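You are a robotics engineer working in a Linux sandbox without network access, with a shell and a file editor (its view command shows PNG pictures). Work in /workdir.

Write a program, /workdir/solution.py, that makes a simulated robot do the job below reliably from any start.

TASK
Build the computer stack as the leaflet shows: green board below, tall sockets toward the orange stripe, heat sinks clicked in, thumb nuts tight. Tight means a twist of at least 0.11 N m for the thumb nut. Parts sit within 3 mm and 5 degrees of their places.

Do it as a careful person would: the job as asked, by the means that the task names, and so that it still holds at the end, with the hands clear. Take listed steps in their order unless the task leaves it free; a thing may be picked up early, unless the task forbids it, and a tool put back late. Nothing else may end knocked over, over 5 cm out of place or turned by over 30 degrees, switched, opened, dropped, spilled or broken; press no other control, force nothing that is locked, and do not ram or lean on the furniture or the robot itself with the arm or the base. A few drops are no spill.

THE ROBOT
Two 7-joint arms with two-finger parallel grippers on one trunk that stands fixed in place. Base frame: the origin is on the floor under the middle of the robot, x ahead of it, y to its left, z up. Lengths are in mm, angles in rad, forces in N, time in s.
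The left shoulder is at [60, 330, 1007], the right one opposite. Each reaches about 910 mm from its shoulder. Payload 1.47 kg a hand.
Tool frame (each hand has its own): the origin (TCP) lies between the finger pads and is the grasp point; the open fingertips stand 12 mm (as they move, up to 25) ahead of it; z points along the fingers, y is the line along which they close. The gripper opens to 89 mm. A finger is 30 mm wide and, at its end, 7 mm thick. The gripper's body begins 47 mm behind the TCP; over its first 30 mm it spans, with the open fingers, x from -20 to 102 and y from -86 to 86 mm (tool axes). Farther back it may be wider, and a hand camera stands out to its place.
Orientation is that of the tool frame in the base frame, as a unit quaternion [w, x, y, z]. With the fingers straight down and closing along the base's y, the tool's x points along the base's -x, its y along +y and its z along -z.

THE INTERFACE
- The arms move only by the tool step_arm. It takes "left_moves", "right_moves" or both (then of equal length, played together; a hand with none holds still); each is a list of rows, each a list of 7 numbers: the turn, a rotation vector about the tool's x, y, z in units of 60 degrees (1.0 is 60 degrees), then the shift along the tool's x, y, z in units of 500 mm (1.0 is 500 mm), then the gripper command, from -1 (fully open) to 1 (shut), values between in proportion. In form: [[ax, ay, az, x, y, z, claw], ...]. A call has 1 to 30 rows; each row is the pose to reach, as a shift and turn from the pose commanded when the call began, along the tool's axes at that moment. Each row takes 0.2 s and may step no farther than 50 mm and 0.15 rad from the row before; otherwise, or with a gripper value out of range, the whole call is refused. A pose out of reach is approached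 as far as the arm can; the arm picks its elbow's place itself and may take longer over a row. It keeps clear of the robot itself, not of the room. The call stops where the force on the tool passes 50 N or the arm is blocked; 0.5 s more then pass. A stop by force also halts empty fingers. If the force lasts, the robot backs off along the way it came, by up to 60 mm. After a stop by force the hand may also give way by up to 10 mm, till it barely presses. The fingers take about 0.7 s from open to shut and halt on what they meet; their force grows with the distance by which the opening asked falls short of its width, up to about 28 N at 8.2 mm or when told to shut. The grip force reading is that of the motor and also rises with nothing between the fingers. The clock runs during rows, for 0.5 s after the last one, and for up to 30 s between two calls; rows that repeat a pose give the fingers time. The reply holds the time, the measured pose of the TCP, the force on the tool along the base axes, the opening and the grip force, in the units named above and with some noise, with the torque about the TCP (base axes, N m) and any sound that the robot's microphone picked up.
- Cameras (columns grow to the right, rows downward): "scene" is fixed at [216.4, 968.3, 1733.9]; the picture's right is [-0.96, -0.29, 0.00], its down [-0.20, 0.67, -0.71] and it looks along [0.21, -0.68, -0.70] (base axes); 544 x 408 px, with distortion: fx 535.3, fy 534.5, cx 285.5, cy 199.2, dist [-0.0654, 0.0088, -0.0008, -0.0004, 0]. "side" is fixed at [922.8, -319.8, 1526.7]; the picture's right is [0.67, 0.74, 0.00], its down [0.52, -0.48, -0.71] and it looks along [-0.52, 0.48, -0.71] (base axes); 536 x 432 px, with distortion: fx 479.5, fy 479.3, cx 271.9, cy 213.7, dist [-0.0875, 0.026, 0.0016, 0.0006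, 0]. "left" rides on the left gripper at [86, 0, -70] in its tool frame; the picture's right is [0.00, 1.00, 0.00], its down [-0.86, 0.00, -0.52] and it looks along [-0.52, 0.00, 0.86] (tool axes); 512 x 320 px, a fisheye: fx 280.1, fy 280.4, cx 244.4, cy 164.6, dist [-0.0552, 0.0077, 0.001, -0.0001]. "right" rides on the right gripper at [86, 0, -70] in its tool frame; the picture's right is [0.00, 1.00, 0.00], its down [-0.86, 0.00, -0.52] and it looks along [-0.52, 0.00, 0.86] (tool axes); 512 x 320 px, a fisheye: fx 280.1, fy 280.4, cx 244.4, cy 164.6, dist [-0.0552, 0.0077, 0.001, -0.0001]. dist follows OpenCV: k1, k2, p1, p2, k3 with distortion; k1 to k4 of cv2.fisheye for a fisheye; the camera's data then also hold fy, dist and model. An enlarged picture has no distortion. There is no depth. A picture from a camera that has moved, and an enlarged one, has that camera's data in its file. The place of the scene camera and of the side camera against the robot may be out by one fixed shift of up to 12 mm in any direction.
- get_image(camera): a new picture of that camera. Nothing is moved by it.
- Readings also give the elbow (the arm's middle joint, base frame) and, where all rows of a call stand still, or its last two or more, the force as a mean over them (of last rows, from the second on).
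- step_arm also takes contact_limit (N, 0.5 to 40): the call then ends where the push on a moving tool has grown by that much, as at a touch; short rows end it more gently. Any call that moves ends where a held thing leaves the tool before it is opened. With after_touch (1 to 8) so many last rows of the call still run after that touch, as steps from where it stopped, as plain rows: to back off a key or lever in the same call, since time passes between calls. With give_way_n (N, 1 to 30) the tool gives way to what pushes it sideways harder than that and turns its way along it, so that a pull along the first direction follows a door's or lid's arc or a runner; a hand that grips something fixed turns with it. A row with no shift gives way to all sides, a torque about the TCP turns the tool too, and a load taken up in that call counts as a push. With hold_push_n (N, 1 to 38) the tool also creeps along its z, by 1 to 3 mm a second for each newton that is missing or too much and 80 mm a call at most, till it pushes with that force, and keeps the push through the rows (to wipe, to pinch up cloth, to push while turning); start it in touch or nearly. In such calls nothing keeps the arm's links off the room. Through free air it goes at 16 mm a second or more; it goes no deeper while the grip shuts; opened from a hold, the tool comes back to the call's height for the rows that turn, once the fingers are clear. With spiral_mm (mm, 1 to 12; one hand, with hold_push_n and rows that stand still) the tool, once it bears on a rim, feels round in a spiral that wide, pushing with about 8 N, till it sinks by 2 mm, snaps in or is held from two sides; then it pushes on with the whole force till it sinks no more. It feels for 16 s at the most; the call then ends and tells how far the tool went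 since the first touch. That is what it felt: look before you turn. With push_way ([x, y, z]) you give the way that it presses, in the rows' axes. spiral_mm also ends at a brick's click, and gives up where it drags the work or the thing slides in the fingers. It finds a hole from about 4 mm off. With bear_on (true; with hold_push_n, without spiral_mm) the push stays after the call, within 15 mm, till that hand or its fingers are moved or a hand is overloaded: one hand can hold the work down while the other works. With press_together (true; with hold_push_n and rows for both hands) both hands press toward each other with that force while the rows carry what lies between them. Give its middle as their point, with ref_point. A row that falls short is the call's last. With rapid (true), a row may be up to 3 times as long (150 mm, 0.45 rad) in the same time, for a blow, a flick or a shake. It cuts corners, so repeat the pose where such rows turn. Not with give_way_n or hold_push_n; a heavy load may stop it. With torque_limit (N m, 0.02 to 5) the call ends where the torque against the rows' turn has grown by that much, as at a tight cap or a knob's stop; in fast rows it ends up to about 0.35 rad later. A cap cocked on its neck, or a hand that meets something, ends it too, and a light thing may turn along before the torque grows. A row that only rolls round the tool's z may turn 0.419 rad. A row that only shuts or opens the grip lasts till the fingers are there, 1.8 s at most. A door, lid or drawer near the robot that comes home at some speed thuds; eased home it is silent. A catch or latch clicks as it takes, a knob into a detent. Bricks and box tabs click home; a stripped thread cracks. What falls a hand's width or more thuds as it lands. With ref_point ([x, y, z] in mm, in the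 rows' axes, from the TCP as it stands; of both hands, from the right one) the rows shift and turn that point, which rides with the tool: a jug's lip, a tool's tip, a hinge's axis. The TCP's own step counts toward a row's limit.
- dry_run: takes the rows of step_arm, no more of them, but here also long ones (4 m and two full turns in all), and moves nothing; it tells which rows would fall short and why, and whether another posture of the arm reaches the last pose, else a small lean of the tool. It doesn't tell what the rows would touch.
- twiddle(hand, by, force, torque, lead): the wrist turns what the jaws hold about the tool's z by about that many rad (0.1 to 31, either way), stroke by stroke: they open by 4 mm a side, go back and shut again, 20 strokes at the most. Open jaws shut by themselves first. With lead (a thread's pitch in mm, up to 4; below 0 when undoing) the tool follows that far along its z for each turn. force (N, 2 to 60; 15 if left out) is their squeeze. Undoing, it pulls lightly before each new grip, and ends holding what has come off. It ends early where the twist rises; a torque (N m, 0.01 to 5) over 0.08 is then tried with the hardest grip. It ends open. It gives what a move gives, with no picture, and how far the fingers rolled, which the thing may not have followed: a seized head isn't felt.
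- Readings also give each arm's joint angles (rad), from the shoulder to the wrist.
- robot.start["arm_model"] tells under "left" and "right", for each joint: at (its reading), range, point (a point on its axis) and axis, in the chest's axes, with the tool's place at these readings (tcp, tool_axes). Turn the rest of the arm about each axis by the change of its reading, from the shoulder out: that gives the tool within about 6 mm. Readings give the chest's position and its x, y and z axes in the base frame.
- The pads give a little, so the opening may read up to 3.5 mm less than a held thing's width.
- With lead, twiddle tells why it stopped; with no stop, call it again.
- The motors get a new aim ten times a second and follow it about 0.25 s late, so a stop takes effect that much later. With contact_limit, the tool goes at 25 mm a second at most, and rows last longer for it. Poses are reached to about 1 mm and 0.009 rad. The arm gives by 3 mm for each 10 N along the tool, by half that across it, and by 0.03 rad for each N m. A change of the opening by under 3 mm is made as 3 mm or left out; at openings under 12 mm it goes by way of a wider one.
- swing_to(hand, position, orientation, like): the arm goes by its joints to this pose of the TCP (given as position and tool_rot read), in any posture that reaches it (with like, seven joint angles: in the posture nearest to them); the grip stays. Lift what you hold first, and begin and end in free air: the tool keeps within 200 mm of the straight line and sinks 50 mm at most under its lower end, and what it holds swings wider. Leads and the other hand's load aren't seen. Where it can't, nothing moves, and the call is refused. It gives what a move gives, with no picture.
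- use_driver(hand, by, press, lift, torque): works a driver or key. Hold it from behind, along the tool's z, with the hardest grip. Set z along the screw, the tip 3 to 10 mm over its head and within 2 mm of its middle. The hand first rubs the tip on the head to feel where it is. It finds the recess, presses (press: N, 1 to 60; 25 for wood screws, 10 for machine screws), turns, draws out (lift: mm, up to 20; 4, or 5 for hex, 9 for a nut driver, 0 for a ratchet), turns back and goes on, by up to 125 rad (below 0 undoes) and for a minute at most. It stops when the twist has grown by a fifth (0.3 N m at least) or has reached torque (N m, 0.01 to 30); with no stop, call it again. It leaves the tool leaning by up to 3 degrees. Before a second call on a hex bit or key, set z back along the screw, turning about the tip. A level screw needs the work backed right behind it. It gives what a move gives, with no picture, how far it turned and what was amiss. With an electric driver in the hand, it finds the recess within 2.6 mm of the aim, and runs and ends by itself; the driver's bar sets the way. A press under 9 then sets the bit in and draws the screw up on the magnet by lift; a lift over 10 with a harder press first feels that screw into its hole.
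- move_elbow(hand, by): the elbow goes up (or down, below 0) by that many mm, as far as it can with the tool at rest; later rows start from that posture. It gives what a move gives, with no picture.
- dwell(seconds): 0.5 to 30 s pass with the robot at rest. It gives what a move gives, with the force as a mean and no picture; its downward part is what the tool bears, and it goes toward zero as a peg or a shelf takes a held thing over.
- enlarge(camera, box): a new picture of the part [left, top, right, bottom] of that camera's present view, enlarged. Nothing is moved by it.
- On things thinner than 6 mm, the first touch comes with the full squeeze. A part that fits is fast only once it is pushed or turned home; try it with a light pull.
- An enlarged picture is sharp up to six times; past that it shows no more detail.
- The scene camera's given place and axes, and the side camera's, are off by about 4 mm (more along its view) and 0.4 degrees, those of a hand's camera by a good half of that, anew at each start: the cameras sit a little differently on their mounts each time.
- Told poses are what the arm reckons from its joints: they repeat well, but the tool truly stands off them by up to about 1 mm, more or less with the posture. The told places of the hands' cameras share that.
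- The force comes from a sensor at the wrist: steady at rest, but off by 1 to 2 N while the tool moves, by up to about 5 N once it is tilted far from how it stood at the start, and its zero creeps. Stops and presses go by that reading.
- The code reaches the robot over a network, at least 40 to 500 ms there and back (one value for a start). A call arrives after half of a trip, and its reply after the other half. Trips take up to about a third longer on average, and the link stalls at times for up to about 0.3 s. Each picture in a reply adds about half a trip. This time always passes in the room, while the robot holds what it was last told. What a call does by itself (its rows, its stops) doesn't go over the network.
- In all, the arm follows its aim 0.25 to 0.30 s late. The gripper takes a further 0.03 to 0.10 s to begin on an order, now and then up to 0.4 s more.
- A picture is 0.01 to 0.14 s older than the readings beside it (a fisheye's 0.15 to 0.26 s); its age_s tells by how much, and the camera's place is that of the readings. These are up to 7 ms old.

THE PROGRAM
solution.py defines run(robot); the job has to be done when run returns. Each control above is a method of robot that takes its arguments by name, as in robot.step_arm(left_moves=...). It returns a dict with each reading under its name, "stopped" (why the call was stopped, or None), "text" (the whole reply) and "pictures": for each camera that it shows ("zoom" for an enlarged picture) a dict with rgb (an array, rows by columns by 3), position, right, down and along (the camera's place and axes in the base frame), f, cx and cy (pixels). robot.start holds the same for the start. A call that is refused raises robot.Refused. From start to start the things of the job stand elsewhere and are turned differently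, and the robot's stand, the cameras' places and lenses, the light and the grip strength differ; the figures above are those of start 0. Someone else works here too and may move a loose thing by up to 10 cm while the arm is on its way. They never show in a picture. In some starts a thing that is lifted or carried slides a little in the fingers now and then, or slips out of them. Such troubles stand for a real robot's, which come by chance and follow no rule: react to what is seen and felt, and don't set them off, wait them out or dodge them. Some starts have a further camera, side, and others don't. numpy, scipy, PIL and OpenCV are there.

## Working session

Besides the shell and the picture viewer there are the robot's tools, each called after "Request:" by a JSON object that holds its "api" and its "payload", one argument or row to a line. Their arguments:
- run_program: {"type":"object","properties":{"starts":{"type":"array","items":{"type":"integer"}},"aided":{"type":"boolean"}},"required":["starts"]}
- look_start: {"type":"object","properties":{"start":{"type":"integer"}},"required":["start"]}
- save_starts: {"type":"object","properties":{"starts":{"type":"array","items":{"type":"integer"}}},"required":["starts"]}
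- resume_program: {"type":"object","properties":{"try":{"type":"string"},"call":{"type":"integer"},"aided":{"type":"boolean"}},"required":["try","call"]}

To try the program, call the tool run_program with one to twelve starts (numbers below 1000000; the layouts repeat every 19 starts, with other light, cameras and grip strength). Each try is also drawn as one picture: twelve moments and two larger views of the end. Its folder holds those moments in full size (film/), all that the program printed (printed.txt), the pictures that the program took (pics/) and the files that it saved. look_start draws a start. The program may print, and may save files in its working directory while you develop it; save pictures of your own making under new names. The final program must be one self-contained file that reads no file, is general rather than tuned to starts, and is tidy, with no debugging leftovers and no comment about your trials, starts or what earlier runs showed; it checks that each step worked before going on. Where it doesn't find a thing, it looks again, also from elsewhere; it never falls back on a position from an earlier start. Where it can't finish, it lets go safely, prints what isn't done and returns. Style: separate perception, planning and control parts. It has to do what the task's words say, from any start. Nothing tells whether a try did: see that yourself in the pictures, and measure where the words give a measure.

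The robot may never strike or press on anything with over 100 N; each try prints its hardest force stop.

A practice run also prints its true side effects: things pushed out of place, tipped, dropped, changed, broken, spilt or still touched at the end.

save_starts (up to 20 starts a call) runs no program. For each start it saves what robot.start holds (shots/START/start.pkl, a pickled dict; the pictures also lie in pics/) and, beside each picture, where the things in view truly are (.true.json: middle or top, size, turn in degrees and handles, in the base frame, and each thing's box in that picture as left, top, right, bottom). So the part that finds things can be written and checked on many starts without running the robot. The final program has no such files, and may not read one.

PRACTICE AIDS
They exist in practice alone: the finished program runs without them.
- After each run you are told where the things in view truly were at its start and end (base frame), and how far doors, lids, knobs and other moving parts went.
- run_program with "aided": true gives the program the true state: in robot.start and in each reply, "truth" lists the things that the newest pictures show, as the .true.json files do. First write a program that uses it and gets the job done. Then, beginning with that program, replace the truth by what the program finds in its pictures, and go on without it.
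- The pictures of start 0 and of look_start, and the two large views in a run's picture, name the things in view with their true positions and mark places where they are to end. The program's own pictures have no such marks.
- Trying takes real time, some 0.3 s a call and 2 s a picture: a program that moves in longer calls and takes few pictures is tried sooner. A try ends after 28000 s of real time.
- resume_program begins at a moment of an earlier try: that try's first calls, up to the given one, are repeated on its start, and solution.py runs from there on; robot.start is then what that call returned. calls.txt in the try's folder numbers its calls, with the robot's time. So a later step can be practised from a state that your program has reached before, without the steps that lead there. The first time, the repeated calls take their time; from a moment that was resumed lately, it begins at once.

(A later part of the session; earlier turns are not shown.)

```bash
cd /workdir && cat src/d_scene.py src/e_planning.py
```

```text
# ======================================================================================
# Perception: what is known of the scene
# ======================================================================================

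ON_LEVEL = (3.0, 0.02, 0.002, 0.05)     # slack of a thing that rests at a known height
UNSURE = (3.0, 4.0, 0.03, 0.05)         # of one whose height is in question
IN_LINE = (0.1, 3.0, 0.02, 0.01)        # of one that its seat guides


@dataclass(eq=False)
class Thing:
    kind: Kind
    attitude: Attitude
    pose: np.ndarray

    @property
    def frame(self):
        """The frame of its grips, on the surface under it."""
        return self.pose @ inverse(self.attitude.lie)

    @property
    def solid(self):
        return self.kind.shape, self.pose


class Scene:
    """The bench, the stack as far as it is built, and the things round it."""

    def __init__(self, bench):
        self.bench = bench
        self.base = None
        self.leaflet = None
        self.fitted = []
        self.things = []
        self.overviews = []

    def seat(self, step):
        return self.base @ make_pose(step.seat)

    def of_kind(self, kind):
        return [thing for thing in self.things if thing.kind is kind]

    def fitted_solids(self, base=None):
        base = self.base if base is None else base
        return [(step.kind.shape, base @ make_pose(step.seat)) for step in self.fitted]

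    def stack_shape(self):
        shape = base_shape()
        for step in self.fitted:
            shape.add(step.kind.shape, step.seat)
        return shape

    def solids(self, but=()):
        """All that stands on the bench, as placed shapes."""
        solids = [thing.solid for thing in self.things if thing not in but]
        if self.base is not None:
            solids += [(BASE, self.base), *self.fitted_solids()]
        if self.leaflet is not None:
            solids.append((LEAFLET, self.leaflet))
        return solids

    def levels(self, point):
        """The heights at which a thing may rest; first that of the surface at this point."""
        stands = [thing for thing in self.things if thing.kind in STANDS]
        under = [self.bench + stand.kind.shape.bounds()[1][2] for stand in stands
                 if covers(*stand.solid, point)]
        levels = [*under, self.bench, self.bench + HOLDER_TOP, self.bench + REST_TOP]
        return list(dict.fromkeys(levels))


def covers(shape, pose, point):
    """Whether a point lies over a placed shape's outline."""
    low, high = shape.bounds()
    local = apply(inverse(pose), point)
    return ((local > low) & (local < high))[:2].all()


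def all_turns(kind, attitude):
    """Turns in steps that move a thing's rim by about 3 mm."""
    count = max(1, round(attitude.period * kind.shape.radius() / 3.5))
    return np.arange(count) * attitude.period / count


def resting(picture, kind, attitude, point, level, yaw=0.0):
    """The pose in which a thing at this level has its middle on the line of sight to a point."""
    pose = flat_pose(0, 0, level, yaw) @ attitude.lie
    middle = apply(pose, kind.shape.middle())
    return shifted(pose, picture.drop(point, middle[2]) - middle)


def recognise(picture, scene, kind, spot):
    """The thing of this kind that a picture shows near a spot, if there is one."""
    hiders = scene.solids(but=[thing for thing in scene.things if thing.kind in STANDS])
    levels = [scene.bench] if kind in STANDS else scene.levels(spot)
    best, least = None, 0.5 if kind in STANDS else 0.65
    for attitude in kind.attitudes:
        guesses = [resting(picture, kind, attitude, spot, level) for level in levels]
        fit = match(picture, kind.shape, guesses, kind.spread, all_turns(kind, attitude), ON_LEVEL,
                    hiders, good=0.75)
        if fit.score > least and has_colour(picture, kind, fit.pose):
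            best, least = Thing(kind, attitude, fit.pose), fit.score
        if least > 0.85:
            break
    return best


def recognise_stack(picture, scene, spot, heights):
    """The pose of the base, if a picture shows the stack near a spot."""
    attitude, shape = BASE_PLATE.attitudes[0], scene.stack_shape()
    guesses = [resting(picture, BASE_PLATE, attitude, spot, height) for height in heights]
    fit = match(picture, shape, guesses, BASE_PLATE.spread, all_turns(BASE_PLATE, attitude),
                (3.0, 4.0, 0.002, 0.05), good=0.55)
    for pose in (fit.pose, turned(fit.pose, (0, 0, np.pi))):
        if fit.score > 0.45 and (scene.fitted or has_colour(picture, BASE_PLATE, pose)):
            return pose
    return None


def measure(picture, scene, thing, radius):
    """The pose of a thing from near by; None if it is no longer about where it was."""
    kind, attitude, hiders = thing.kind, thing.attitude, scene.solids(but=[thing])
    turns = np.linspace(-0.15, 0.15, 7) if attitude.period else (0.0,)
    fit = match(picture, kind.shape, [thing.pose], radius, turns, UNSURE, hiders)
    twins = [other for other in BOARDS if other is not kind and other.shape is kind.shape]
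    if fit.score < 0.65 or any(has_colour(picture, twin, fit.pose) for twin in twins):
        return None
    frame = fit.pose @ inverse(attitude.lie)
    level = min(scene.levels(frame[:3, 3]), key=lambda height: abs(height - frame[2, 3]))
    if abs(level - frame[2, 3]) > 4.5 or tilt_of(frame) > 0.06:
        return fit.pose
    guess = resting(picture, kind, attitude, apply(fit.pose, kind.shape.middle()), level, yaw_of(frame))
    flat = fit_pose([picture], kind.shape, guess, ON_LEVEL, hiders, reach=1.5)
    return flat.pose if flat.score > 0.7 * fit.score else fit.pose


def measure_base(picture, scene, radius):
    """The pose of the base from near by; None if the stack is no longer about where it was."""
    turns = np.linspace(-0.1, 0.1, 7)
    stack = match(picture, scene.stack_shape(), [scene.base], radius, turns, (3.0, 1.0, 0.002, 0.05))
    if stack.score < 0.5:
        return None
    top = apply(stack.pose, (0, 0, STANDOFF_TOP))
    guess = flat_pose(*picture.drop(top, scene.bench + STANDOFF_TOP)[:2], scene.bench, yaw_of(stack.pose))
    return refined(picture, BASE, guess, scene.fitted_solids(guess))


def refined(picture, shape, guess, hiders):
    """The pose of a level piece of the stack, which has only a little play in it."""
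    fit = fit_pose([picture], shape, guess, (0.7, 0.02, 0.002, 0.015), hiders, reach=1.2)
    return flat_pose(*fit.pose[:2, 3], guess[2, 3], yaw_of(fit.pose)) if fit.score > 0.5 else guess


def measure_held(picture, shape, expected, hiders):
    """The pose of a part in the fingers; None if it is not there."""
    fit = fit_pose([picture], shape, expected, (1.0, 0.02, 0.02, 0.02), hiders, reach=1.5)
    if fit.score > 0.75 and gap(fit.pose, expected)[0] < 0.8:
        return fit.pose
    guesses = [raised(expected, -sunk) for sunk in (0, 3, 6, 9)]
    slid = match(picture, shape, guesses, 8.0, np.linspace(-0.1, 0.1, 5), (3.0, 3.0, 0.1, 0.05), hiders)
    return slid.pose if slid.score > 0.6 else None


def measure_on_seat(picture, scene, step):
    """The pose of a part that is in line with its seat; None if there is no such part."""
    seat = scene.seat(step)
    others = [(BASE, scene.base), *((s.kind.shape, scene.seat(s)) for s in scene.fitted if s is not step)]
    best = Fit(seat, 0.0)
    for height in np.arange(0, step.mouth - step.seat[2] + 1, 2.5):
        fit = fit_pose([picture], step.kind.shape, raised(seat, height), IN_LINE, others, reach=2.0)
        if fit.score > best.score + 0.05 and flat_distance(fit.pose, seat) < 1.5:
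            best = fit
        if best.score > 0.8:
            break
    return best.pose if best.score > 0.65 and tilt_of(best.pose) < 0.07 else None


def glimpse_stack(picture, scene):
    """The pose of the base as a camera tells it whose mount is not yet known."""
    fit = match(picture, scene.stack_shape(), [scene.base], 12.0, np.linspace(-0.06, 0.06, 5), UNSURE)
    return fit.pose if fit.score > 0.45 else None


def fit_mount(pictures, scene):
    """The pose of the base and the camera's correction that bring all the views to agree."""
    middle = make_pose(scene.stack_shape().edges[:, 0].mean(axis=0))
    glimpses = [(picture.pose, glimpse_stack(picture, scene)) for picture in pictures]
    sightings = [(camera, pose @ middle) for camera, pose in glimpses if pose is not None]

    def poses(values):
        return scene.base @ flat_pose(*values[:2], 0, values[2]), make_pose(values[3:6], values[6:])

    def errors(values):
        base, mount = poses(values)
        rows = [values[3:6] / 2.0, values[6:] / 0.004]
        for camera, seen in sightings:
            pose = camera @ mount @ inverse(camera) @ seen
            shift, sight = (pose - base @ middle)[:3, 3], unit(pose[:3, 3] - camera[:3, 3])
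            rows += [(shift - 0.7 * sight * (shift @ sight)) / 0.35,
                     turn_of(pose @ inverse(base)) / (0.008, 0.008, 0.003)]
        return np.concatenate(rows)

    result = least_squares(errors, np.zeros(9), loss="soft_l1", f_scale=2.0, x_scale="jac")
    agreeing = np.abs(result.fun[6:].reshape(-1, 6)).max(axis=1, initial=0) < 5
    return poses(result.x) if agreeing.sum() >= max(3, len(sightings) - 1) else None


# ======================================================================================
# Planning
# ======================================================================================

def tool_down(x, y, z, heading, lean=0.0):
    """The tool with its fingers down and its camera toward `heading`.

    A positive lean lifts the camera's side of the hand.
    """
    return flat_pose(x, y, z, heading) @ make_pose(turn=(0, -lean, 0)) @ make_pose(turn=(np.pi, 0, 0))


class ArmModel:
    """What an arm can reach and how far its wrist can turn."""

    def __init__(self, start, side):
        model = start["arm_model"][side]
        axes = np.array(start["chest axes"], float)
        points = np.array(model["point"]) @ axes + start["chest position"]
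        tcp = np.array(model["tcp"]) @ axes + start["chest position"]
        forward = np.array(model["tool_axes"][2]) @ axes
        self.shoulder = points[1]
        self.length = np.linalg.norm(np.diff(points[[1, 3, 5]], axis=0), axis=1).sum()
        self.hand_length = (tcp - points[5]) @ forward
        self.hand_offset = np.linalg.norm(np.cross(tcp - points[5], forward))
        self.roll_sign = np.sign(np.array(model["axis"][6]) @ axes @ forward)
        self.roll_limit = model["range"][6][1]

    def spare_reach(self, tool):
        """How much farther the arm could stretch at this pose."""
        wrist = tool[:3, 3] - self.hand_length * tool[:3, 2] - self.shoulder
        along = wrist @ tool[:3, 2]
        across = np.linalg.norm(wrist - along * tool[:3, 2]) - self.hand_offset
        return self.length - np.hypot(along, across)

    def roll(self, tool):
        """The last joint's angle at this pose, with the elbow straight above the arm's line."""
        wrist = tool[:3, 3] - self.hand_length * tool[:3, 2] - self.shoulder
        forearm = unit(wrist * (1, 1, 0)) * 0.9 - (0, 0, 0.3)
        local = forearm @ tool[:3, :3]
        return -self.roll_sign * np.arctan2(local[1], local[0])

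    def path(self, tool, joints, target, stride):
        """Poses along the straight line; the roll goes round the way that is not barred."""
        step = inverse(tool) @ target
        axis = np.cross((0, 0, 1), step[:3, 2])
        swing = unit(axis) * np.arctan2(np.linalg.norm(axis), step[2, 2])
        twist = yaw_of(make_pose(turn=-swing) @ step)
        if abs(twist) > 0.3:
            end = self.roll(target) + wrap(joints[6] - self.roll(tool)) * 0.5
            wanted = self.roll_sign * (end - joints[6])
            twist += 2 * np.pi * np.round((wanted - twist) / (2 * np.pi))
        count = int(max(np.linalg.norm(step[:3, 3]) / stride,
                        np.hypot(np.linalg.norm(swing), twist) / 0.14)) + 1
        return [tool @ make_pose(step[:3, 3] * share, swing * share)
                @ make_pose(turn=(0, 0, twist * share))
                for share in np.arange(1, count + 1) / count]


def grasp_pose(grip, heading, lean):
    """The tool in the frame of a resting part, with the fingers' lowest corner at the grip's height."""
    tool = tool_down(*grip.tip, heading, lean) @ make_pose((0, 0, -fingertip(grip.width)))
    return raised(tool, FINGER_WIDTH / 2 * abs(np.sin(lean)))


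def lowest(body, tool):
    """The height of the lowest point of the shapes that ride on the tool."""
    return min(apply(tool @ pose, shape.edges[:, 0])[:, 2].min() for shape, pose in body)


@dataclass
class Transfer:
    """A way to take a part and bring it to a goal; `hold` is the tool in the part's frame."""
    cost: float
    model: ArmModel
    thing: Thing
    grip: Grip
    hold: np.ndarray
    goal: np.ndarray
    attitude: Attitude = None


class Planner:
    LEANS = (0.0, 0.2, 0.35, 0.5, -0.2, -0.35)
    TRAVEL_HEIGHT = 105.0

    def __init__(self, scene):
        self.scene = scene

    @staticmethod
    def strain(model, tool):
        """The cost of a pose to an arm; infinite if it is out of reach."""
        spare = min(model.spare_reach(tool), model.spare_reach(raised(tool, 100)))
        roll, lean = abs(model.roll(tool)), np.arccos(-tool[2, 2].clip(-1, 1))
        if spare < 4 or roll > 2.55 or lean > 1.0:
            return np.inf
        return max(0, 40 - spare) / 15 + max(0, roll - 1.8) * 2 + 0.1 * roll + 8 * lean

    def crowding(self, tool, grip, but=()):
        """The cost of what stands round the hand, open and shut; infinite if it is in the way."""
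        cost = 0.0
        for opening in (grip.width + grip.play, grip.width):
            hand = hand_shape(opening)
            room = lowest([(hand, np.eye(4))], tool) - self.scene.bench
            for shape, pose in self.scene.solids(but):
                room = min(room, clearance((hand, tool), (shape, pose)))
            if room < 0.8:
                return np.inf
            cost = max(cost, (8 - room) / 4)
        return cost

    def cheapest(self, transfers, taken=False):
        """The transfer that is best once the room for the hand is counted in."""
        best, known = None, {}
        for transfer in sorted(transfers, key=lambda t: t.cost):
            if transfer.cost >= (best.cost if best else np.inf):
                break
            for pose in [transfer.goal] + ([] if taken else [transfer.thing.pose]):
                tool = pose @ transfer.hold
                key = (transfer.thing, transfer.grip, tuple(tool.round(2).flat))
                if key not in known:
                    known[key] = self.crowding(tool, transfer.grip, [transfer.thing])
                transfer.cost += known[key]
            if transfer.cost < (best.cost if best else np.inf):
                best = transfer
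        return best

    def grasps(self, thing, models, leans):
        """The grasps in reach; all arms but the first cost a change of hands."""
        for (change, model), grip, lean in itertools.product(enumerate(models), thing.attitude.grips, leans):
            for heading in grip.headings:
                hold = inverse(thing.attitude.lie) @ grasp_pose(grip, heading, lean)
                cost = self.strain(model, thing.pose @ hold) + grip.cost + 1.5 * change
                if cost < np.inf:
                    yield Transfer(cost, model, thing, grip, hold, None)

    def deliveries(self, grasp, goals):
        """A grasp with each of the goals, given as (pose, cost, attitude)."""
        start = grasp.model.roll(grasp.thing.pose @ grasp.hold)
        for goal, cost, attitude in goals:
            tool = goal @ grasp.hold
            cost += grasp.cost + self.strain(grasp.model, tool) + 0.1 * abs(grasp.model.roll(tool) - start)
            yield replace(grasp, cost=cost, goal=goal, attitude=attitude)

    def seats(self, step):
        return [(self.scene.seat(step) @ flat_pose(0, 0, 0, turn), 0.0, None)
                for turn in step.kind.like_turns()]

    def fitting(self, step, models):
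        """The best way to bring a part straight to the step's seat, if there is one."""
        seats, best = self.seats(step), None
        for leans in (self.LEANS[:1], self.LEANS):
            best = self.cheapest(
                option for thing in self.scene.of_kind(step.kind) if not thing.attitude.quarter_turns
                for grasp in self.grasps(thing, models, leans)
                for option in self.deliveries(grasp, seats))
            if best and best.cost < 4:
                break
        return best

    def redirect(self, transfer, goals):
        """The best of the goals for a part that is in the hand already."""
        return self.cheapest(self.deliveries(replace(transfer, cost=0.0), goals), taken=True)

    def route(self, model, tool, joints, target, body):
        """Up, across and down, with a detour away from the leaflet where that is in the way."""
        scene = self.scene
        start, end = (raised(pose, max(0, scene.bench + self.TRAVEL_HEIGHT - lowest(body, pose)))
                      for pose in (tool, target))
        if scene.leaflet is None:
            return [start, end, target]
        away, ways = unit(scene.leaflet[:3, 2] * (1, 1, 0)), []
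        for first, second in ((0, 0), (0, 70), (70, 0), (70, 70), (140, 140)):
            corners = [start, shifted(start, first * away), shifted(end, second * away), end]
            poses = model.path(corners[1], joints, corners[2], 30.0)
            room = min(clearance((shape, pose @ where), (LEAFLET, scene.leaflet))
                       for pose in poses for shape, where in body)
            ways.append((room, corners + [target]))
            if room >= 15:
                break
        return max(ways, key=lambda way: way[0])[1]

    def plate_touch(self, model):
        """The pose in which the fingertips stand on the middle of the base plate."""
        return min((self.scene.base @ grasp_pose(PLATE_TOUCH, heading, 0.0)
                    for heading in PLATE_TOUCH.headings), key=lambda tool: self.strain(model, tool))

    def overlook(self, model, step):
        """A pose over a step's seat from which the camera has the seat in view."""
        x, y, _ = self.scene.seat(step)[:3, 3]
        outward = np.arctan2(*((x, y, 0) - model.shoulder)[1::-1])
        views = [tool_down(x, y, self.scene.bench + height, outward + heading)
                 for height in (150, 190) for heading in (0, 0.8, -0.8, 1.6, -1.6)]
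        return min(views, key=lambda tool: self.strain(model, tool) + self.crowding(tool, OPEN_HAND))

    def calibration_views(self, model):
        """Poses round the base from which the camera sees it from unlike sides and distances."""
        middle = self.scene.base[:3, 3]
        outward = np.arctan2(*(middle - model.shoulder)[1::-1])
        views = []
        for heading, ahead, aside, height, lean in (
                (2.2, 0, 0, 125, 0), (1.1, 0, 60, 130, 0.35), (0, 0, 0, 125, 0),
                (-0.5, 40, 0, 230, 0), (-1.1, 20, -60, 150, -0.25), (-2.2, 0, 0, 125, 0)):
            for lift in (0, 40, 80):
                spot = apply(flat_pose(*middle, outward + heading), (ahead, aside, height + lift))
                tool = tool_down(*spot, outward + heading, lean)
                if self.strain(model, tool) + self.crowding(tool, OPEN_HAND) < np.inf:
                    views.append(tool)
                    break
        return views


def vantages(side, height):
    """Poses from which a hand's camera overlooks the room in front of the robot."""
    sign = 1 if side == "left" else -1
    return [tool_down(x, sign * y, height, sign * heading) for x, y, heading in (
        (480, 200, 1.57), (480, -120, -1.57), (600, 30, 0.0), (660, 200, 0.9),
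        (400, 50, 0.7), (560, -60, -0.8), (500, 380, 1.2))]


def parking(side, height):
    sign = 1 if side == "left" else -1
    return tool_down(330, sign * 450, height, sign * np.pi / 2)
```

```bash
cd /workdir && cat src/f_control.py src/g_job.py
```

```text
# ======================================================================================
# Control: one arm with its gripper and camera
# ======================================================================================

class Trouble(Exception):
    """A step did not work."""


class Arm:
    def __init__(self, robot, side):
        self.robot, self.side = robot, side
        self.claw = -1.0
        self.load = None    # the held part's shape, and its pose in the tool frame
        self.heard = set()
        self.read(robot.start)
        self.model = ArmModel(robot.start, side)
        self.lens = Picture(robot.start["pictures"][side])
        self.camera = inverse(self.tool) @ self.lens.told
        self.mount = np.eye(4)
        self.calibrated = False

    def read(self, reply):
        w, x, y, z = reply[f"{self.side}_tool_rot"]
        self.tool = make_pose(reply[f"{self.side}_position"],
                              Rotation.from_quat([x, y, z, w]).as_rotvec())
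        self.opening = reply[f"{self.side}_width"]
        self.twist = reply[f"{self.side}_torque"][2]
        self.joints = np.array(reply[f"{self.side}_joint angles"])
        self.heard.update(re.findall(r"\w+", str(reply.get("heard") or "")))
        return reply

    def play(self, poses, **options):
        """Runs through poses given in the base frame; tells why it stopped, if it did."""
        steps = [inverse(self.tool) @ pose for pose in poses]
        rows = [[*(turn_of(step) / (np.pi / 3)), *(step[:3, 3] / 500), self.claw] for step in steps]
        moves = {f"{self.side}_moves": np.array(rows).tolist()}
        return self.read(self.robot.step_arm(**moves, **options))["stopped"]

    def move(self, target, stride=35.0, **options):
        """Goes in a straight line, turning the way that the wrist allows."""
        for _ in range(6):
            poses = self.model.path(self.tool, self.joints, target, stride)
            if len(poses) <= 18:
                return self.play(poses + ([] if options else [target]), **options)
            stop = self.play(poses[:18], **options)
            if stop:
                return stop
        return "the arm does not get there"

    def go(self, target, stride=35.0):
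        """A move through free air, which has to arrive."""
        if np.less(gap(self.tool, target), (0.7, 0.01)).all():
            return
        for _ in range(3):
            stop = self.move(target, stride)
            if stop:
                raise Trouble(stop)
            if np.less(gap(self.tool, target), (3.5, 0.03)).all():
                return
        raise Trouble("the arm does not get there")

    def settle(self, target, points=((0, 0, 0),), tolerance=0.3):
        """Corrects the pose until these points of the tool are in place, seen from above.

        The joints ignore very small steps, so each correction goes up a little and comes back.
        """
        for attempt in range(8):
            error = apply(self.tool, points) - apply(target, points)
            off = np.linalg.norm(error[:, :2], axis=1).max()
            if off < tolerance + 0.04 * attempt and np.abs(error[:, 2]).max() < 1:
                return
            step, share = inverse(self.tool) @ target, 1.0 if np.abs(error).max() > 1.3 else 0.6
            aim = self.tool @ make_pose(step[:3, 3] * share, turn_of(step) * share)
            stop = self.play([raised(aim, 3)] * 2 + [aim] * 2)
            if stop:
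                raise Trouble(stop)

    def lower(self, target, limit, stride=2.0):
        """Goes to a pose, or till it touches something; tells whether it touched."""
        return bool(self.move(target, stride, contact_limit=limit))

    def bear_down(self, force):
        self.play([self.tool] * 8, hold_push_n=force, push_way=(-self.tool[2, :3]).tolist())

    def shift_load_along_sight(self, rise):
        """Corrects the held part's height; where it shows in the picture stays the same."""
        shape, pose = self.load[0], self.tool @ self.load[1]
        sight = apply(pose, shape.middle()) - (self.tool @ self.camera @ self.mount)[:3, 3]
        self.load = (shape, inverse(self.tool) @ shifted(pose, sight * rise / sight[2]))

    def open_to(self, opening):
        self.load = None
        self.claw = float(np.clip(1 - 2 * opening / FULL_OPENING, -1, 1))
        self.play([self.tool] * 2)

    def shut(self):
        self.claw = 1.0
        self.play([self.tool] * 3)

    def twiddle(self, **arguments):
        reply = self.read(self.robot.twiddle(hand=self.side, **arguments))
        self.claw = float(np.clip(1 - 2 * self.opening / FULL_OPENING, -1, 1))
        return reply

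    def body(self):
        """The shapes that ride on the tool."""
        return [(hand_shape(round(self.opening)), np.eye(4))] + ([self.load] if self.load else [])

    def picture(self, data, with_load):
        body = self.body() if with_load else self.body()[:1]
        return Picture(data, self.mount, [(shape, self.tool @ pose) for shape, pose in body])

    def look(self):
        return self.picture(self.robot.get_image(camera=self.side)["pictures"][self.side], True)

    def look_at(self, points, with_load=True):
        """An enlarged picture that holds these points, as far as they are in view."""
        pixels = self.lens.project(points, self.tool @ self.camera @ self.mount)
        size = np.array([self.lens.width, self.lens.height])
        low = np.clip(np.floor(pixels.min(axis=0)), 0, size - 40)
        high = np.clip(np.ceil(pixels.max(axis=0)), low + 40, size)
        reply = self.robot.enlarge(camera=self.side, box=[int(v) for v in (*low, *high)])
        return self.picture(reply["pictures"]["zoom"], with_load)


# ======================================================================================
# Control: getting about and looking round
# ======================================================================================

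BENCH_GUESSES = (740.0, 715.0, 765.0, 690.0, 790.0)
VANTAGE_HEIGHT = 320.0


class Crew:
    """Both arms, of which one is at work over the bench while the other is parked."""

    def __init__(self, robot):
        self.arm, self.idle = Arm(robot, "left"), Arm(robot, "right")
        self.scene = Scene(BENCH_GUESSES[0])
        self.planner = Planner(self.scene)

    def travel(self, target):
        arm = self.arm
        if np.less(gap(arm.tool, target), (np.inf, 0.1)).all() and flat_distance(arm.tool, target) < 3:
            return arm.go(target)
        for pose in self.planner.route(arm.model, arm.tool, arm.joints, target, arm.body()):
            arm.go(pose)

    def park(self):
        self.travel(parking(self.arm.side, self.scene.bench + VANTAGE_HEIGHT))

    def change_hands(self):
        self.park()
        self.arm, self.idle = self.idle, self.arm

    def overviews(self):
        """Goes from one vantage to the next for as long as the caller wants more."""
        scene = self.scene
        scene.overviews = []
        for vantage in vantages(self.arm.side, scene.bench + VANTAGE_HEIGHT):
            self.travel(vantage)
            scene.overviews.append(Overview(self.arm.look(), scene.bench))
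            yield scene.overviews[-1]

    def close_up(self, kind, spot):
        reach = kind.spread + kind.shape.radius()
        return self.arm.look_at(spot + np.pad(ring(reach, 8), ((0, 0), (0, 1))))

    def find_stack(self, view, heights):
        scene = self.scene
        known = [] if scene.leaflet is None else [(LEAFLET, scene.leaflet)]
        marks = [step.kind for step in scene.fitted if step.kind.shape is BOARD][-1:] + [BASE_PLATE]
        for spot in (spot for kind in marks for spot in view.spots(kind, 3, known)):
            pose = recognise_stack(self.close_up(BASE_PLATE, spot), scene, spot, heights)
            if pose is not None:
                return pose
        return None

    def find_all(self, view, kind, count, hints=()):
        """Looks closer at the likely spots of a view till so many things of a kind are known."""
        scene = self.scene
        if len(scene.of_kind(kind)) >= count:
            return
        if kind in STANDS:
            known = scene.solids(but=scene.things)
            spots = [*hints, *(spot for mark in STANDS[kind] for spot in view.spots(mark, 1, known))]
        else:
            stands = [thing for thing in scene.things if thing.kind in STANDS and kind.hue is not None]
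            spots = view.spots(kind, count - len(scene.of_kind(kind)) + 2, scene.solids(but=stands))
        for spot in spots:
            thing = recognise(self.close_up(kind, spot), scene, kind, spot)
            if thing and all(flat_distance(thing.pose, t.pose) > 10 for t in scene.of_kind(kind)):
                scene.things.append(thing)
            if len(scene.of_kind(kind)) >= count:
                return

    def first_look(self):
        """Finds the leaflet and the base, and with the base the height of the bench."""
        scene = self.scene
        for view in self.overviews():
            sheet = find_leaflet(scene.overviews)
            scene.leaflet = sheet.pose if sheet.score > 0.01 else None
            if scene.base is None:
                scene.base = self.find_stack(view, BENCH_GUESSES)
            if scene.base is not None and len(scene.overviews) >= 3:
                scene.bench = scene.base[2, 3]
                return
        raise Trouble("the base is nowhere to be seen")

    def refind_stack(self):
        for view in self.overviews():
            pose = self.find_stack(view, [self.scene.bench])
            if pose is not None:
                centre = view.picture.drop(pose[:3, 3], self.scene.bench)
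                self.scene.base = flat_pose(*centre, yaw_of(pose))
                return
        raise Trouble("the stack is nowhere to be seen")

    def survey(self, steps):
        """Finds the stands and the parts that these steps need."""
        scene = self.scene
        hints = {kind: [thing.pose[:3, 3] for thing in scene.of_kind(kind)] for kind in STANDS}
        counts = Counter([*STANDS, *(step.kind for step in steps)])
        scene.things = []
        for view in self.overviews():
            for kind in (GREEN_BOARD, PURPLE_BOARD, *STANDS, THUMB_NUT, BRASS_SLEEVE, HEAT_SINK):
                self.find_all(view, kind, counts[kind], hints.get(kind))
            missing = counts - Counter(thing.kind for thing in scene.things)
            if not missing or (set(missing) <= set(STANDS) and len(scene.overviews) >= 3):
                return

    def sight_base(self, radius=6.0):
        """Measures the base from where the hand is; tells whether it is still about there."""
        scene = self.scene
        picture = self.arm.look_at(apply(scene.base, BASE.corners(radius)))
        pose = measure_base(picture, scene, radius)
        if pose is not None:
            scene.base = pose
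        return pose is not None

    def overlook(self, step):
        """Brings the camera over a step's seat, and finds the stack anew if it has moved."""
        for _ in range(2):
            self.travel(self.planner.overlook(self.arm.model, step))
            if self.sight_base(12.0):
                return
            self.refind_stack()
        raise Trouble("the stack cannot be made out")

    def feel_bench(self):
        """Touches the base plate, whose height the pictures tell only roughly."""
        arm, scene = self.arm, self.scene
        arm.open_to(PLATE_TOUCH.width)
        self.travel(raised(self.planner.plate_touch(arm.model), 75))
        fit = glimpse_stack(arm.look_at(apply(scene.base, BASE.corners(12))), scene)
        if fit is None:
            raise Trouble("the base is not where it was")
        scene.base = flat_pose(*fit[:3, 3], yaw_of(fit))
        tool = self.planner.plate_touch(arm.model)
        if arm.lower(raised(tool, 9), 4, stride=10) or not arm.lower(raised(tool, -8), 3, stride=1):
            raise Trouble("the base plate is not where it seems to be")
        scene.base = raised(scene.base, arm.tool[2, 3] - tool[2, 3])
        scene.bench = scene.base[2, 3]
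        arm.go(raised(tool, 75))
        arm.open_to(FULL_OPENING)

    def calibrate(self):
        """Finds how the hand's camera sits on its mount, from views of the base all round."""
        arm, scene, pictures = self.arm, self.scene, []
        for view in self.planner.calibration_views(arm.model):
            self.travel(view)
            pictures.append(arm.look_at(apply(scene.base, BASE.corners(10))))
        found = fit_mount(pictures, scene)
        if found is None:
            raise Trouble("the views of the base do not agree")
        scene.base, arm.mount = found[0], arm.mount @ found[1]
        arm.calibrated = True


# ======================================================================================
# Control: taking and fitting the parts
# ======================================================================================

HOVER = 45.0
NUDGES = ((0, 0), (0, 0), (1.3, 0), (-1.3, 0), (0, 1.3), (0, -1.3))
THREAD_PITCH, NUT_TORQUE, NUT_PROOF = 0.8, 0.15, 0.135
ATTEMPTS = 3


class Builder(Crew):

    def take(self, transfer):
        """Picks a part up; it is then the arm's load."""
        if transfer.model is not self.arm.model:
            self.change_hands()
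        if not self.arm.calibrated:
            self.calibrate()
        arm, scene, thing, grip = self.arm, self.scene, transfer.thing, transfer.grip
        shape = thing.kind.shape
        arm.open_to(grip.width + grip.play)
        self.travel(raised(thing.pose @ transfer.hold, HOVER))
        pose = measure(arm.look_at(apply(thing.pose, shape.corners(10))), scene, thing, 10.0)
        if pose is None:
            raise Trouble(f"the {thing.kind.name} is not where it was")
        thing.pose = pose
        tool = pose @ transfer.hold
        arm.go(raised(tool, HOVER))
        if arm.lower(tool, 5, stride=10):
            raise Trouble(f"the fingers met something on the way to the {thing.kind.name}")
        arm.settle(tool, tolerance=0.5)
        arm.shut()
        if abs(arm.opening - grip.width) > 2.5:
            raise Trouble(f"the fingers did not close on the {thing.kind.name}")
        picture = arm.look_at(apply(pose, shape.corners(3)))
        pose = fit_pose([picture], shape, pose, ON_LEVEL, scene.solids(but=[thing]), reach=1.5).pose
        scene.things.remove(thing)
        arm.load = (shape, inverse(arm.tool) @ pose)
        arm.heard.clear()
        arm.go(raised(arm.tool, 16), stride=4)

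    def check_load(self, grip):
        """Measures how the part sits in the fingers now; gives the tool in the part's frame."""
        arm, pose = self.arm, None
        shape, expected = arm.load[0], arm.tool @ arm.load[1]
        if arm.opening > EMPTY_OPENING:
            picture = arm.look_at(apply(expected, shape.corners(8)), with_load=False)
            pose = measure_held(picture, shape, expected, self.scene.solids())
        if pose is None:
            raise Trouble("the part is no longer where it was in the fingers")
        arm.load = (shape, inverse(arm.tool) @ pose)
        return inverse(arm.load[1])

    def load_height(self, goal):
        return (self.arm.tool @ self.arm.load[1])[2, 3] - goal[2, 3]

    def redirect(self, transfer, goals):
        transfer = self.planner.redirect(replace(transfer, hold=inverse(self.arm.load[1])), goals)
        if transfer is None:
            raise Trouble("the part cannot be brought there as it is held")
        return transfer

    def sight_seat(self, step, goal):
        """The goal as it shows from here; None if the stack is no longer there."""
        scene, before = self.scene, self.scene.base
        if not self.sight_base():
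            return None
        turn = yaw_of(inverse(before) @ goal)
        turn = min(step.kind.like_turns(), key=lambda like: abs(wrap(like - turn)))
        seat = scene.seat(step)
        if step.kind is HEAT_SINK:
            board = raised(seat, -DIE_TOP)
            picture = self.arm.look_at(apply(board, BOARD.corners(3)))
            seat = raised(refined(picture, BOARD, board, [(BASE, scene.base)]), DIE_TOP)
        return seat @ flat_pose(0, 0, 0, turn)

    def insert(self, step, transfer):
        """Brings the held part into its mouth and down as far as it goes lightly."""
        arm, depth, goal = self.arm, step.mouth - step.seat[2], transfer.goal
        points = [(0, 0, 0)] if not step.kind.attitudes[0].period else step.kind.shape.corners()[::2]
        for nudge in NUDGES:
            self.travel(raised(goal, depth + 20) @ inverse(arm.load[1]))
            hold = self.check_load(transfer.grip)
            goal = self.sight_seat(step, goal)
            if goal is None:
                self.refind_stack()
                goal = self.redirect(transfer, self.planner.seats(step)).goal
                continue
            aim = shifted(goal @ hold, arm.tool[:3, :2] @ nudge * (1, 1, 0))
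            arm.go(raised(aim, depth + 8), stride=10)
            arm.lower(raised(aim, depth + 2.5), 6)
            arm.settle(raised(aim, depth + 2.5), apply(arm.load[1], points))
            arm.lower(raised(aim, -2), 6)
            if self.load_height(goal) > step.lands + 1:
                arm.bear_down(8)
                arm.lower(raised(arm.tool, -2 - self.load_height(goal)), 6)
            self.check_load(transfer.grip)
            if self.load_height(goal) < step.lands + step.leeway:
                return goal
            if abs(self.load_height(goal) - depth) < 4:
                arm.shift_load_along_sight(depth - self.load_height(goal))
        raise Trouble(f"the {step.name} does not go in")

    def put_down(self, transfer):
        """Sets the held part on the bench."""
        arm = self.arm
        self.travel(raised(transfer.goal, 25) @ transfer.hold)
        hold = self.check_load(transfer.grip)
        arm.go(raised(transfer.goal, 12) @ hold, stride=10)
        if not arm.lower(raised(transfer.goal, -5) @ hold, 3):
            raise Trouble("the part did not meet the bench")
        self.let_go()

    def let_go(self):
        self.arm.open_to(min(self.arm.opening + 10, FULL_OPENING))
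        self.arm.go(raised(self.arm.tool, HOVER), stride=15)

    def see_on_seat(self, step):
        corners = step.kind.shape.corners(5)
        points = apply(self.scene.seat(step), np.concatenate([corners, corners + (0, 0, 8)]))
        return measure_on_seat(self.arm.look_at(points), self.scene, step)

    def seen_height(self, step):
        """How far the step's part stands over its seat; infinite if it is not there."""
        pose = self.see_on_seat(step)
        return np.inf if pose is None else pose[2, 3] - self.scene.seat(step)[2, 3]

    def click(self, step):
        """Presses a heat sink home with the shut fingers."""
        arm, seat = self.arm, self.scene.seat(step)
        top = tool_down(*seat[:2, 3], seat[2, 3] + SINK_HEIGHT + fingertip(0), yaw_of(arm.tool))
        arm.go(raised(top, 20))
        arm.shut()
        arm.settle(raised(top, 6), tolerance=0.8)
        arm.lower(raised(top, -2), 4)
        for force in (28, 36):
            if "snap" not in arm.heard:
                arm.bear_down(force)
        arm.move(raised(arm.tool, 30), stride=10)
        arm.open_to(SINK_WIDTH + 10)
        arm.go(raised(top, HOVER))
        if "snap" not in arm.heard:
            raise Trouble(f"the {step.name} did not click")

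    def centre_on_nut(self, step):
        """Puts the open fingers round the nut, with the wrist half way; gives the nut's height."""
        arm, seat = self.arm, self.scene.seat(step)
        outward = np.arctan2(*(seat[:3, 3] - arm.model.shoulder)[1::-1])
        arm.go(tool_down(*arm.tool[:3, 3], outward))
        nut = self.see_on_seat(step) if self.sight_base() else None
        if nut is None:
            raise Trouble("the nut is not on its stud")
        tool = flat_pose(*nut[:3, 3]) @ grasp_pose(THUMB_NUT.attitudes[0].grips[0], outward, 0.0)
        if arm.tool[2, 3] > tool[2, 3] + 5:
            arm.go(raised(tool, 12))
            arm.lower(tool, 5)
        arm.settle(tool, tolerance=0.4)
        return nut[2, 3] - seat[2, 3]

    def twist_borne(self):
        """Turns the nut on in small steps, and gives the greatest twist that it stood."""
        arm, most = self.arm, 0.0
        rest = arm.twist
        arm.shut()
        for _ in range(10):
            arm.play([arm.tool @ make_pose(turn=(0, 0, 0.07))])
            most = max(most, arm.twist - rest)
            if most >= NUT_TORQUE:
                break
        arm.open_to(NUT_WIDTH + 10)
        return most

    def tighten(self, step):
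        """Turns the nut down its stud till it is tight."""
        arm = self.arm
        if arm.load is None:
            arm.open_to(NUT_WIDTH + 10)
            self.centre_on_nut(step)
        arm.load = None
        for _ in range(8):
            stop = arm.twiddle(by=13.5, lead=THREAD_PITCH, torque=NUT_TORQUE)["stopped"]
            if stop and "torque asked" not in stop:
                raise Trouble(stop)
            height = self.centre_on_nut(step)
            if height < (1.5 if stop else 0.9) and self.twist_borne() >= NUT_PROOF:
                return
        raise Trouble("the nut does not get tight")

    def bring(self, step):
        """Gets a part of the step's kind into its seat."""
        transfer = self.planner.fitting(step, [self.arm.model, self.idle.model])
        if transfer is None:
            raise Trouble(f"no {step.kind.name} can be brought to its seat")
        self.take(transfer)
        self.insert(step, transfer)

    def secure(self, step):
        """Makes the part in the seat fast, lets go of it and checks that it is home."""
        if step.kind is THUMB_NUT:
            self.tighten(step)
        if self.arm.load or step.kind is THUMB_NUT:
            self.let_go()
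        if step.kind is HEAT_SINK and self.seen_height(step) < step.lands + step.leeway:
            self.click(step)
        if self.seen_height(step) > 2.0:
            raise Trouble(f"the {step.name} is not on its seat")

    def free_hand(self):
        """Gets the hand empty and up."""
        arm = self.arm
        if arm.load and arm.opening > EMPTY_OPENING:
            raise RuntimeError("holding")
        arm.load = None
        self.let_go()
        self.travel(raised(arm.tool, 30))
        arm.open_to(FULL_OPENING)

    def take_stock(self, steps):
        """Looks at all anew after a mishap; tells whether the next part is in its seat."""
        self.free_hand()
        self.overlook(steps[0])
        seated = self.seen_height(steps[0]) < steps[0].lands + steps[0].leeway
        if not seated:
            self.survey(steps)
        return seated

    def get_ready(self, steps):
        self.first_look()
        self.feel_bench()
        self.calibrate()
        self.survey(steps)

    def build(self, steps):
        self.arm, self.idle = self.idle, self.arm
        self.change_hands()
        persist("getting ready", lambda again: self.get_ready(steps))
        for index, step in enumerate(steps):
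            persist(step.name, functools.partial(self.do_step, steps[index:]))
            self.scene.fitted.append(step)

    def do_step(self, steps, again):
        if not (again and self.take_stock(steps)):
            self.bring(steps[0])
        self.secure(steps[0])


def persist(name, action):
    """Runs an action till it works; it is told whether it has failed before."""
    for attempt in range(ATTEMPTS):
        try:
            return action(attempt > 0)
        except Trouble as trouble:
            print(f"{name}: {trouble}")
    raise Trouble(f"{name} failed {ATTEMPTS} times")


def run(robot):
    builder, steps = Builder(robot), leaflet_steps()
    try:
        builder.build(steps)
    except (Trouble, robot.Refused) as trouble:
        left = [step.name for step in steps if step not in builder.scene.fitted]
        print(f"Stopped: {trouble}. Not done: {', '.join(left)}.")
    builder.park()
```

```bash
cd /workdir && cat dev/debug.py dev/lib.py dev/build.sh dev/tr.sh dev/plan.py dev/sv.py dev/e9.py; ls runs | tail -12
```

```text
# ---------------- development only ----------------
import traceback, time as _time, pickle as _pickle
np.set_printoptions(precision=2,suppress=True,linewidth=200)
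_T=open('trace.txt','w'); _S={'n':0,'t':0,'depth':0}
def pp(pose): return '%s%s'%(pose[:3,3],np.degrees(Rotation.from_matrix(pose[:3,:3]).as_euler('xyz')))
def TR(*a): print('%4d %6.1f'%(_S['n'],_S['t']),*a,file=_T,flush=True)
class _Robot:
    def __init__(s,r): s._r=r; s.start=r.start; s.Refused=r.Refused
    def __getattr__(s,k):
        def f(**a):
            r=getattr(s._r,k)(**a); _S['n']+=1; _S['t']=r.get('t',_S['t'])
            side=a.get('hand') or ('left' if 'left_moves' in a else 'right' if 'right_moves' in a else None)
            if side:
                o={x:(np.round(y,2).tolist() if x=='push_way' else y) for x,y in a.items() if not x.endswith('_moves') and x!='hand'}
                ex={x:y for x,y in r.items() if not x.startswith(('left','right','chest','stopped')) and x not in('text','truth','pictures','t')}
                TR('   ' if (o or ex or r['stopped']) else '   .',side[0],k[:4],len(a.get(side+'_moves',())),o or '',np.array(r[side+'_position']),'F',np.array(r[side+'_ft_force']),'Tz',r[side+'_torque'][2],'w',r[side+'_width'],'q7 %.1f'%r[side+'_joint angles'][6],(r['stopped'] or '').replace('the force on the tool changed by as much as was asked','TOUCH').split('; the commanded')[0],ex or '')
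            return r
        return f
def _name(x):
    for k in('BASE','BOARD','SINK','SLEEVE','NUT','HOLDER','REST'):
        if globals()[k] is x: return k
    return 'STACK'
def _wrapfit(name):
    g=globals()[name]
    def f(pic,shape,guess,*a,**k):
        _S['depth']+=1; t0=_time.process_time()
        try: r=g(pic,shape,guess,*a,**k)
        finally: _S['depth']-=1
        if not _S['depth']:
            g0=guess[0] if isinstance(guess,list) else guess
            TR('  ',name,_name(shape),'%.2f'%r.score,pp(r.pose),'d',r.pose[:3,3]-g0[:3,3],'%.1fs'%(_time.process_time()-t0))
        return r
    globals()[name]=f
_wrapfit('match'); _wrapfit('fit_pose')
def _wrapm(cls,name,show=lambda s,a,r:''):
    if not hasattr(cls,name): return
    g=getattr(cls,name)
    def f(s,*a,**k):
        TR('>',name,*[getattr(x,'name','') for x in a])
        try: r=g(s,*a,**k)
        except Trouble as e: TR('!!',name,e); raise
        x=show(s,a,r)
        if x: TR('<',name,x)
        return r
    setattr(cls,name,f)
def _tr(s,a,r): return 'None' if r is None else '%s cost %.1f tip %s at %s -> %s'%('L' if r.model.shoulder[1]>0 else 'R',r.cost,r.grip.tip,pp(r.thing.pose@r.hold),pp(r.goal@r.hold))
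for _n in('fitting','relay','redirect'): _wrapm(Planner,_n,_tr)
for _n in('first_look','refind_stack','bring','secure','take','insert','click','tighten','put_down','take_stock','free_hand','change_hands','overlook'): _wrapm(Builder,_n)
_wrapm(Builder,'calibrate',lambda s,a,r:pp(s.scene.base)+pp(s.arm.mount))
_wrapm(Builder,'feel_bench',lambda s,a,r:'%.1f'%s.scene.bench)
_wrapm(Builder,'survey',lambda s,a,r:'; '.join('%s/%d %s'%(t.kind.name,t.attitude.quarter_turns,t.pose[:3,3].round()) for t in s.scene.things))
_wrapm(Builder,'check_load',lambda s,a,r:pp(s.arm.load[1]))
_wrapm(Builder,'seen_height',lambda s,a,r:'%.1f'%r)
for _n in('twist_borne','centre_on_nut'): _wrapm(Builder,_n,lambda s,a,r:'%.2f'%r)
_lh=Builder.load_height
def _load_height(s,goal):
    t=pp(inverse(goal)@s.arm.tool@s.arm.load[1])
    if t!=_S.get('lh'): TR('   load in goal',t)
    _S['lh']=t; return _lh(s,goal)
Builder.load_height=_load_height
_run=run
def run(robot):
    try: _run(_Robot(robot))
    except Exception:
        TR(traceback.format_exc()); print(traceback.format_exc()[-600:])
    print('t',_S['t'],'calls',_S['n'])
def resumed(robot,layout):
    st=dict(_pickle.load(open(f'/workdir/shots/{layout}/start.pkl','rb'))); am=st['arm_model']
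    st.update(robot.start); st['arm_model']=robot.start.get('arm_model',am)
    st['pictures']={s:robot.get_image(camera=s)['pictures'][s] for s in('left','right')}
    r=_Robot(robot); r.start=st; return r
import glob, pickle, json, os
for _f in sorted(glob.glob('/workdir/src/*.py')):
    exec(compile(open(_f).read(),_f,'exec'))
np.set_printoptions(precision=2,suppress=True,linewidth=160)
def loadpic(path,mount=np.eye(4)):
    c=json.load(open(path+'.json')); c['rgb']=cv2.imread(path+'.png')[:,:,::-1].copy(); return Picture(c,mount)
def draw(pic,items,hiders=(),scale=1.5,text=None):
    im=cv2.resize(pic.rgb,None,fx=scale,fy=scale,interpolation=cv2.INTER_CUBIC)
    for shape,pose in items:
        p,t=visible_edges(pic,shape,pose,hiders)
        for u,v in (pic.project(apply(pose,p))+0.5)*scale-0.5:
            if abs(u)<4000 and abs(v)<4000: cv2.circle(im,(int(u*16),int(v*16)),12,(255,0,255),-1,cv2.LINE_AA,4)
    if text: cv2.putText(im,text,(4,14),0,0.5,(255,255,0),1)
    return im
def sheet(ims,cols,out='/tmp/m.png'):
    H=max(i.shape[0] for i in ims); W=max(i.shape[1] for i in ims); rows=-(-len(ims)//cols)
    M=np.zeros((rows*H,cols*W,3),np.uint8)
    for k,i in enumerate(ims): M[k//cols*H:k//cols*H+i.shape[0],k%cols*W:k%cols*W+i.shape[1]]=i
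    cv2.imwrite(out,M[:,:,::-1])
def pp(pose): return '%s %s'%(pose[:3,3],np.degrees(Rotation.from_matrix(pose[:3,:3]).as_euler('xyz')))
def truth(s):
    th={}
    for f in sorted(glob.glob(f'/workdir/shots/{s%19}/pics/*.true.json')):
        for t in json.load(open(f))['things']: th[(t['name'],tuple(t['centre']))]=t
    return list(th.values())
#!/bin/sh
# build.sh [final]
cd /workdir
if [ "$1" = final ]; then cat src/*.py > solution.py; else cat src/*.py dev/debug.py $1 > solution.py; fi
python3 -c "compile(open('solution.py').read(),'s','exec')"
#!/bin/bash
# tr.sh RUN FROM TO : trace lines of calls FROM..TO without plain moves (add -a for all)
f=$(ls -d /workdir/runs/$1*/ | head -1)trace.txt
awk -v a=${2:-0} -v b=${3:-99999} '$1>=a && $1<=b' $f | { if [ "$4" = -a ]; then cat; else grep -v '    \. '; fi; } | sed 's/  */ /g; s/\[ /[/g; s/ \]/]/g' | cut -c1-${W:-230}
exec(open('/workdir/dev/sv.py').read())
import time,sys
KM={'green circuit board':GREEN_BOARD,'purple circuit board':PURPLE_BOARD,'brass sleeve':BRASS_SLEEVE,'thumb nut':THUMB_NUT,'heat sink':HEAT_SINK,'board rest':BOARD_REST,'peg holder':PEG_HOLDER}
def true_scene(s):
    pics,T=survey_set(s); st=pickle.load(open(f'/workdir/shots/{s}/start.pkl','rb'))
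    sc=Scene(740.); M=[ArmModel(st,'left'),ArmModel(st,'right')]
    for t in T:
        if t['name'] in KM: k=KM[t['name']]; sc.things.append(Thing(k,k.attitudes[0],tpose(t)))
        elif 'base' in t['name']: sc.base=tpose(t)
        elif 'leaflet' in t['name']: sc.leaflet=tpose(t)@flat_pose(0,-96.5,0)@make_pose(turn=(LEAFLET_SLOPE,0,0))
    for p in pics: p.hand=[(hand_shape(88.8),tool_of(p))]
    sc.overviews=[Overview(p,740.) for p in pics]
    return sc,M
if __name__=='__main__':
  for s in map(int,sys.argv[1:] or range(19)):
    sc,M=true_scene(s); P=Planner(sc)
    out=[]; t0=time.time(); nv=[len(P.calibration_views(m)) for m in M]
    for step in leaflet_steps():
        r=P.fitting(step,M)
        if r is None: out.append('NONE  '); th=(sc.of_kind(step.kind)+[None])[0]
        else:
            th=r.thing; lean=np.arccos(-r.hold[2,2].clip(-1,1)); out.append('%s%.1f%s%s'%('L' if r.model.shoulder[1]>0 else 'R',r.cost,'/%.0f'%np.degrees(lean) if lean>.01 else '  ','s' if r.grip.tip[0] else ''))
            if r.model is not M[0]: M.reverse()
        if th: sc.things.remove(th)
        sc.fitted.append(step)
    print('%2d'%s,nv,*out,'%.1fs'%(time.time()-t0))
exec(open('/workdir/dev/lib.py').read())
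def survey_set(s):
    d=glob.glob(f'/workdir/runs/00[89]_start{s+19}')[0]
    T=pickle.load(open(d+'/truth.pkl','rb'))
    known={t['name'] for t in T}
    T+=[t for t in truth(s) if t['name'] not in known]
    pics=[loadpic(f[:-4]) for f in sorted(glob.glob(d+'/pics/*_left.png'))[1:]]
    return pics,T
st=pickle.load(open('/workdir/shots/0/start.pkl','rb'))
class Rb: start=st
A=Arm(Rb,'left')
def tool_of(p): return p.told@inverse(A.camera)
def tpose(t): return flat_pose(t['centre'][0],t['centre'][1],t['foot_top_z'][0],np.radians(t['yaw']))
def run(robot):
    robot=resumed(robot,9)
    A=Arm(robot,'left'); A.claw=1.0
    T=A.tool.copy()
    def base():
        r=robot.enlarge(camera='left',box=[150,100,350,300])
        b=[t for t in r['truth'] if 'base' in t['name']][0]
        s=[t for t in r['truth'] if 'sleeve' in t['name'] and t['centre'][2]>770]
        return b['centre'],b['yaw'],[t['centre'] for t in s]
    print(T[:3,3],base())
    for dx,dy in ((0.5,0),(1.5,0),(2.5,0),(-0.7,0),(-1.7,0),(-2.7,0),(-3.7,0),(-1,1.3),(-1,-1.0)):
        H=shifted(T,(dx,dy,0)); A.go(raised(H,3)); A.settle(H,tolerance=0.2)
        t=A.lower(raised(H,-8),3,stride=1.0); p0=A.tool[:3,3]-T[:3,3]
        out='%s touch %s %s'%((dx,dy),t,p0)
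        if t:
            for f in (3,5):
                r=A.read(robot.step_arm(left_moves=[[0,0,0,0,0,0,1]]*5,hold_push_n=f))
                out+=' | F%s %s'%(np.array(r['left_ft_force']),A.tool[:3,3]-T[:3,3])
        else:
            r=robot.dwell(seconds=0.5); out+=' F%s'%np.array(r['left_ft_force'])
        A.play([raised(A.tool,5),raised(A.tool,T[2,3]-A.tool[2,3]+3)])
        print(out,base()[:2])
017_start4
017_start9
018_start9
019_start42
020_start43
020_start44
020_start45
020_start46
020_start48
020_start49
020_start51
020_start52
```

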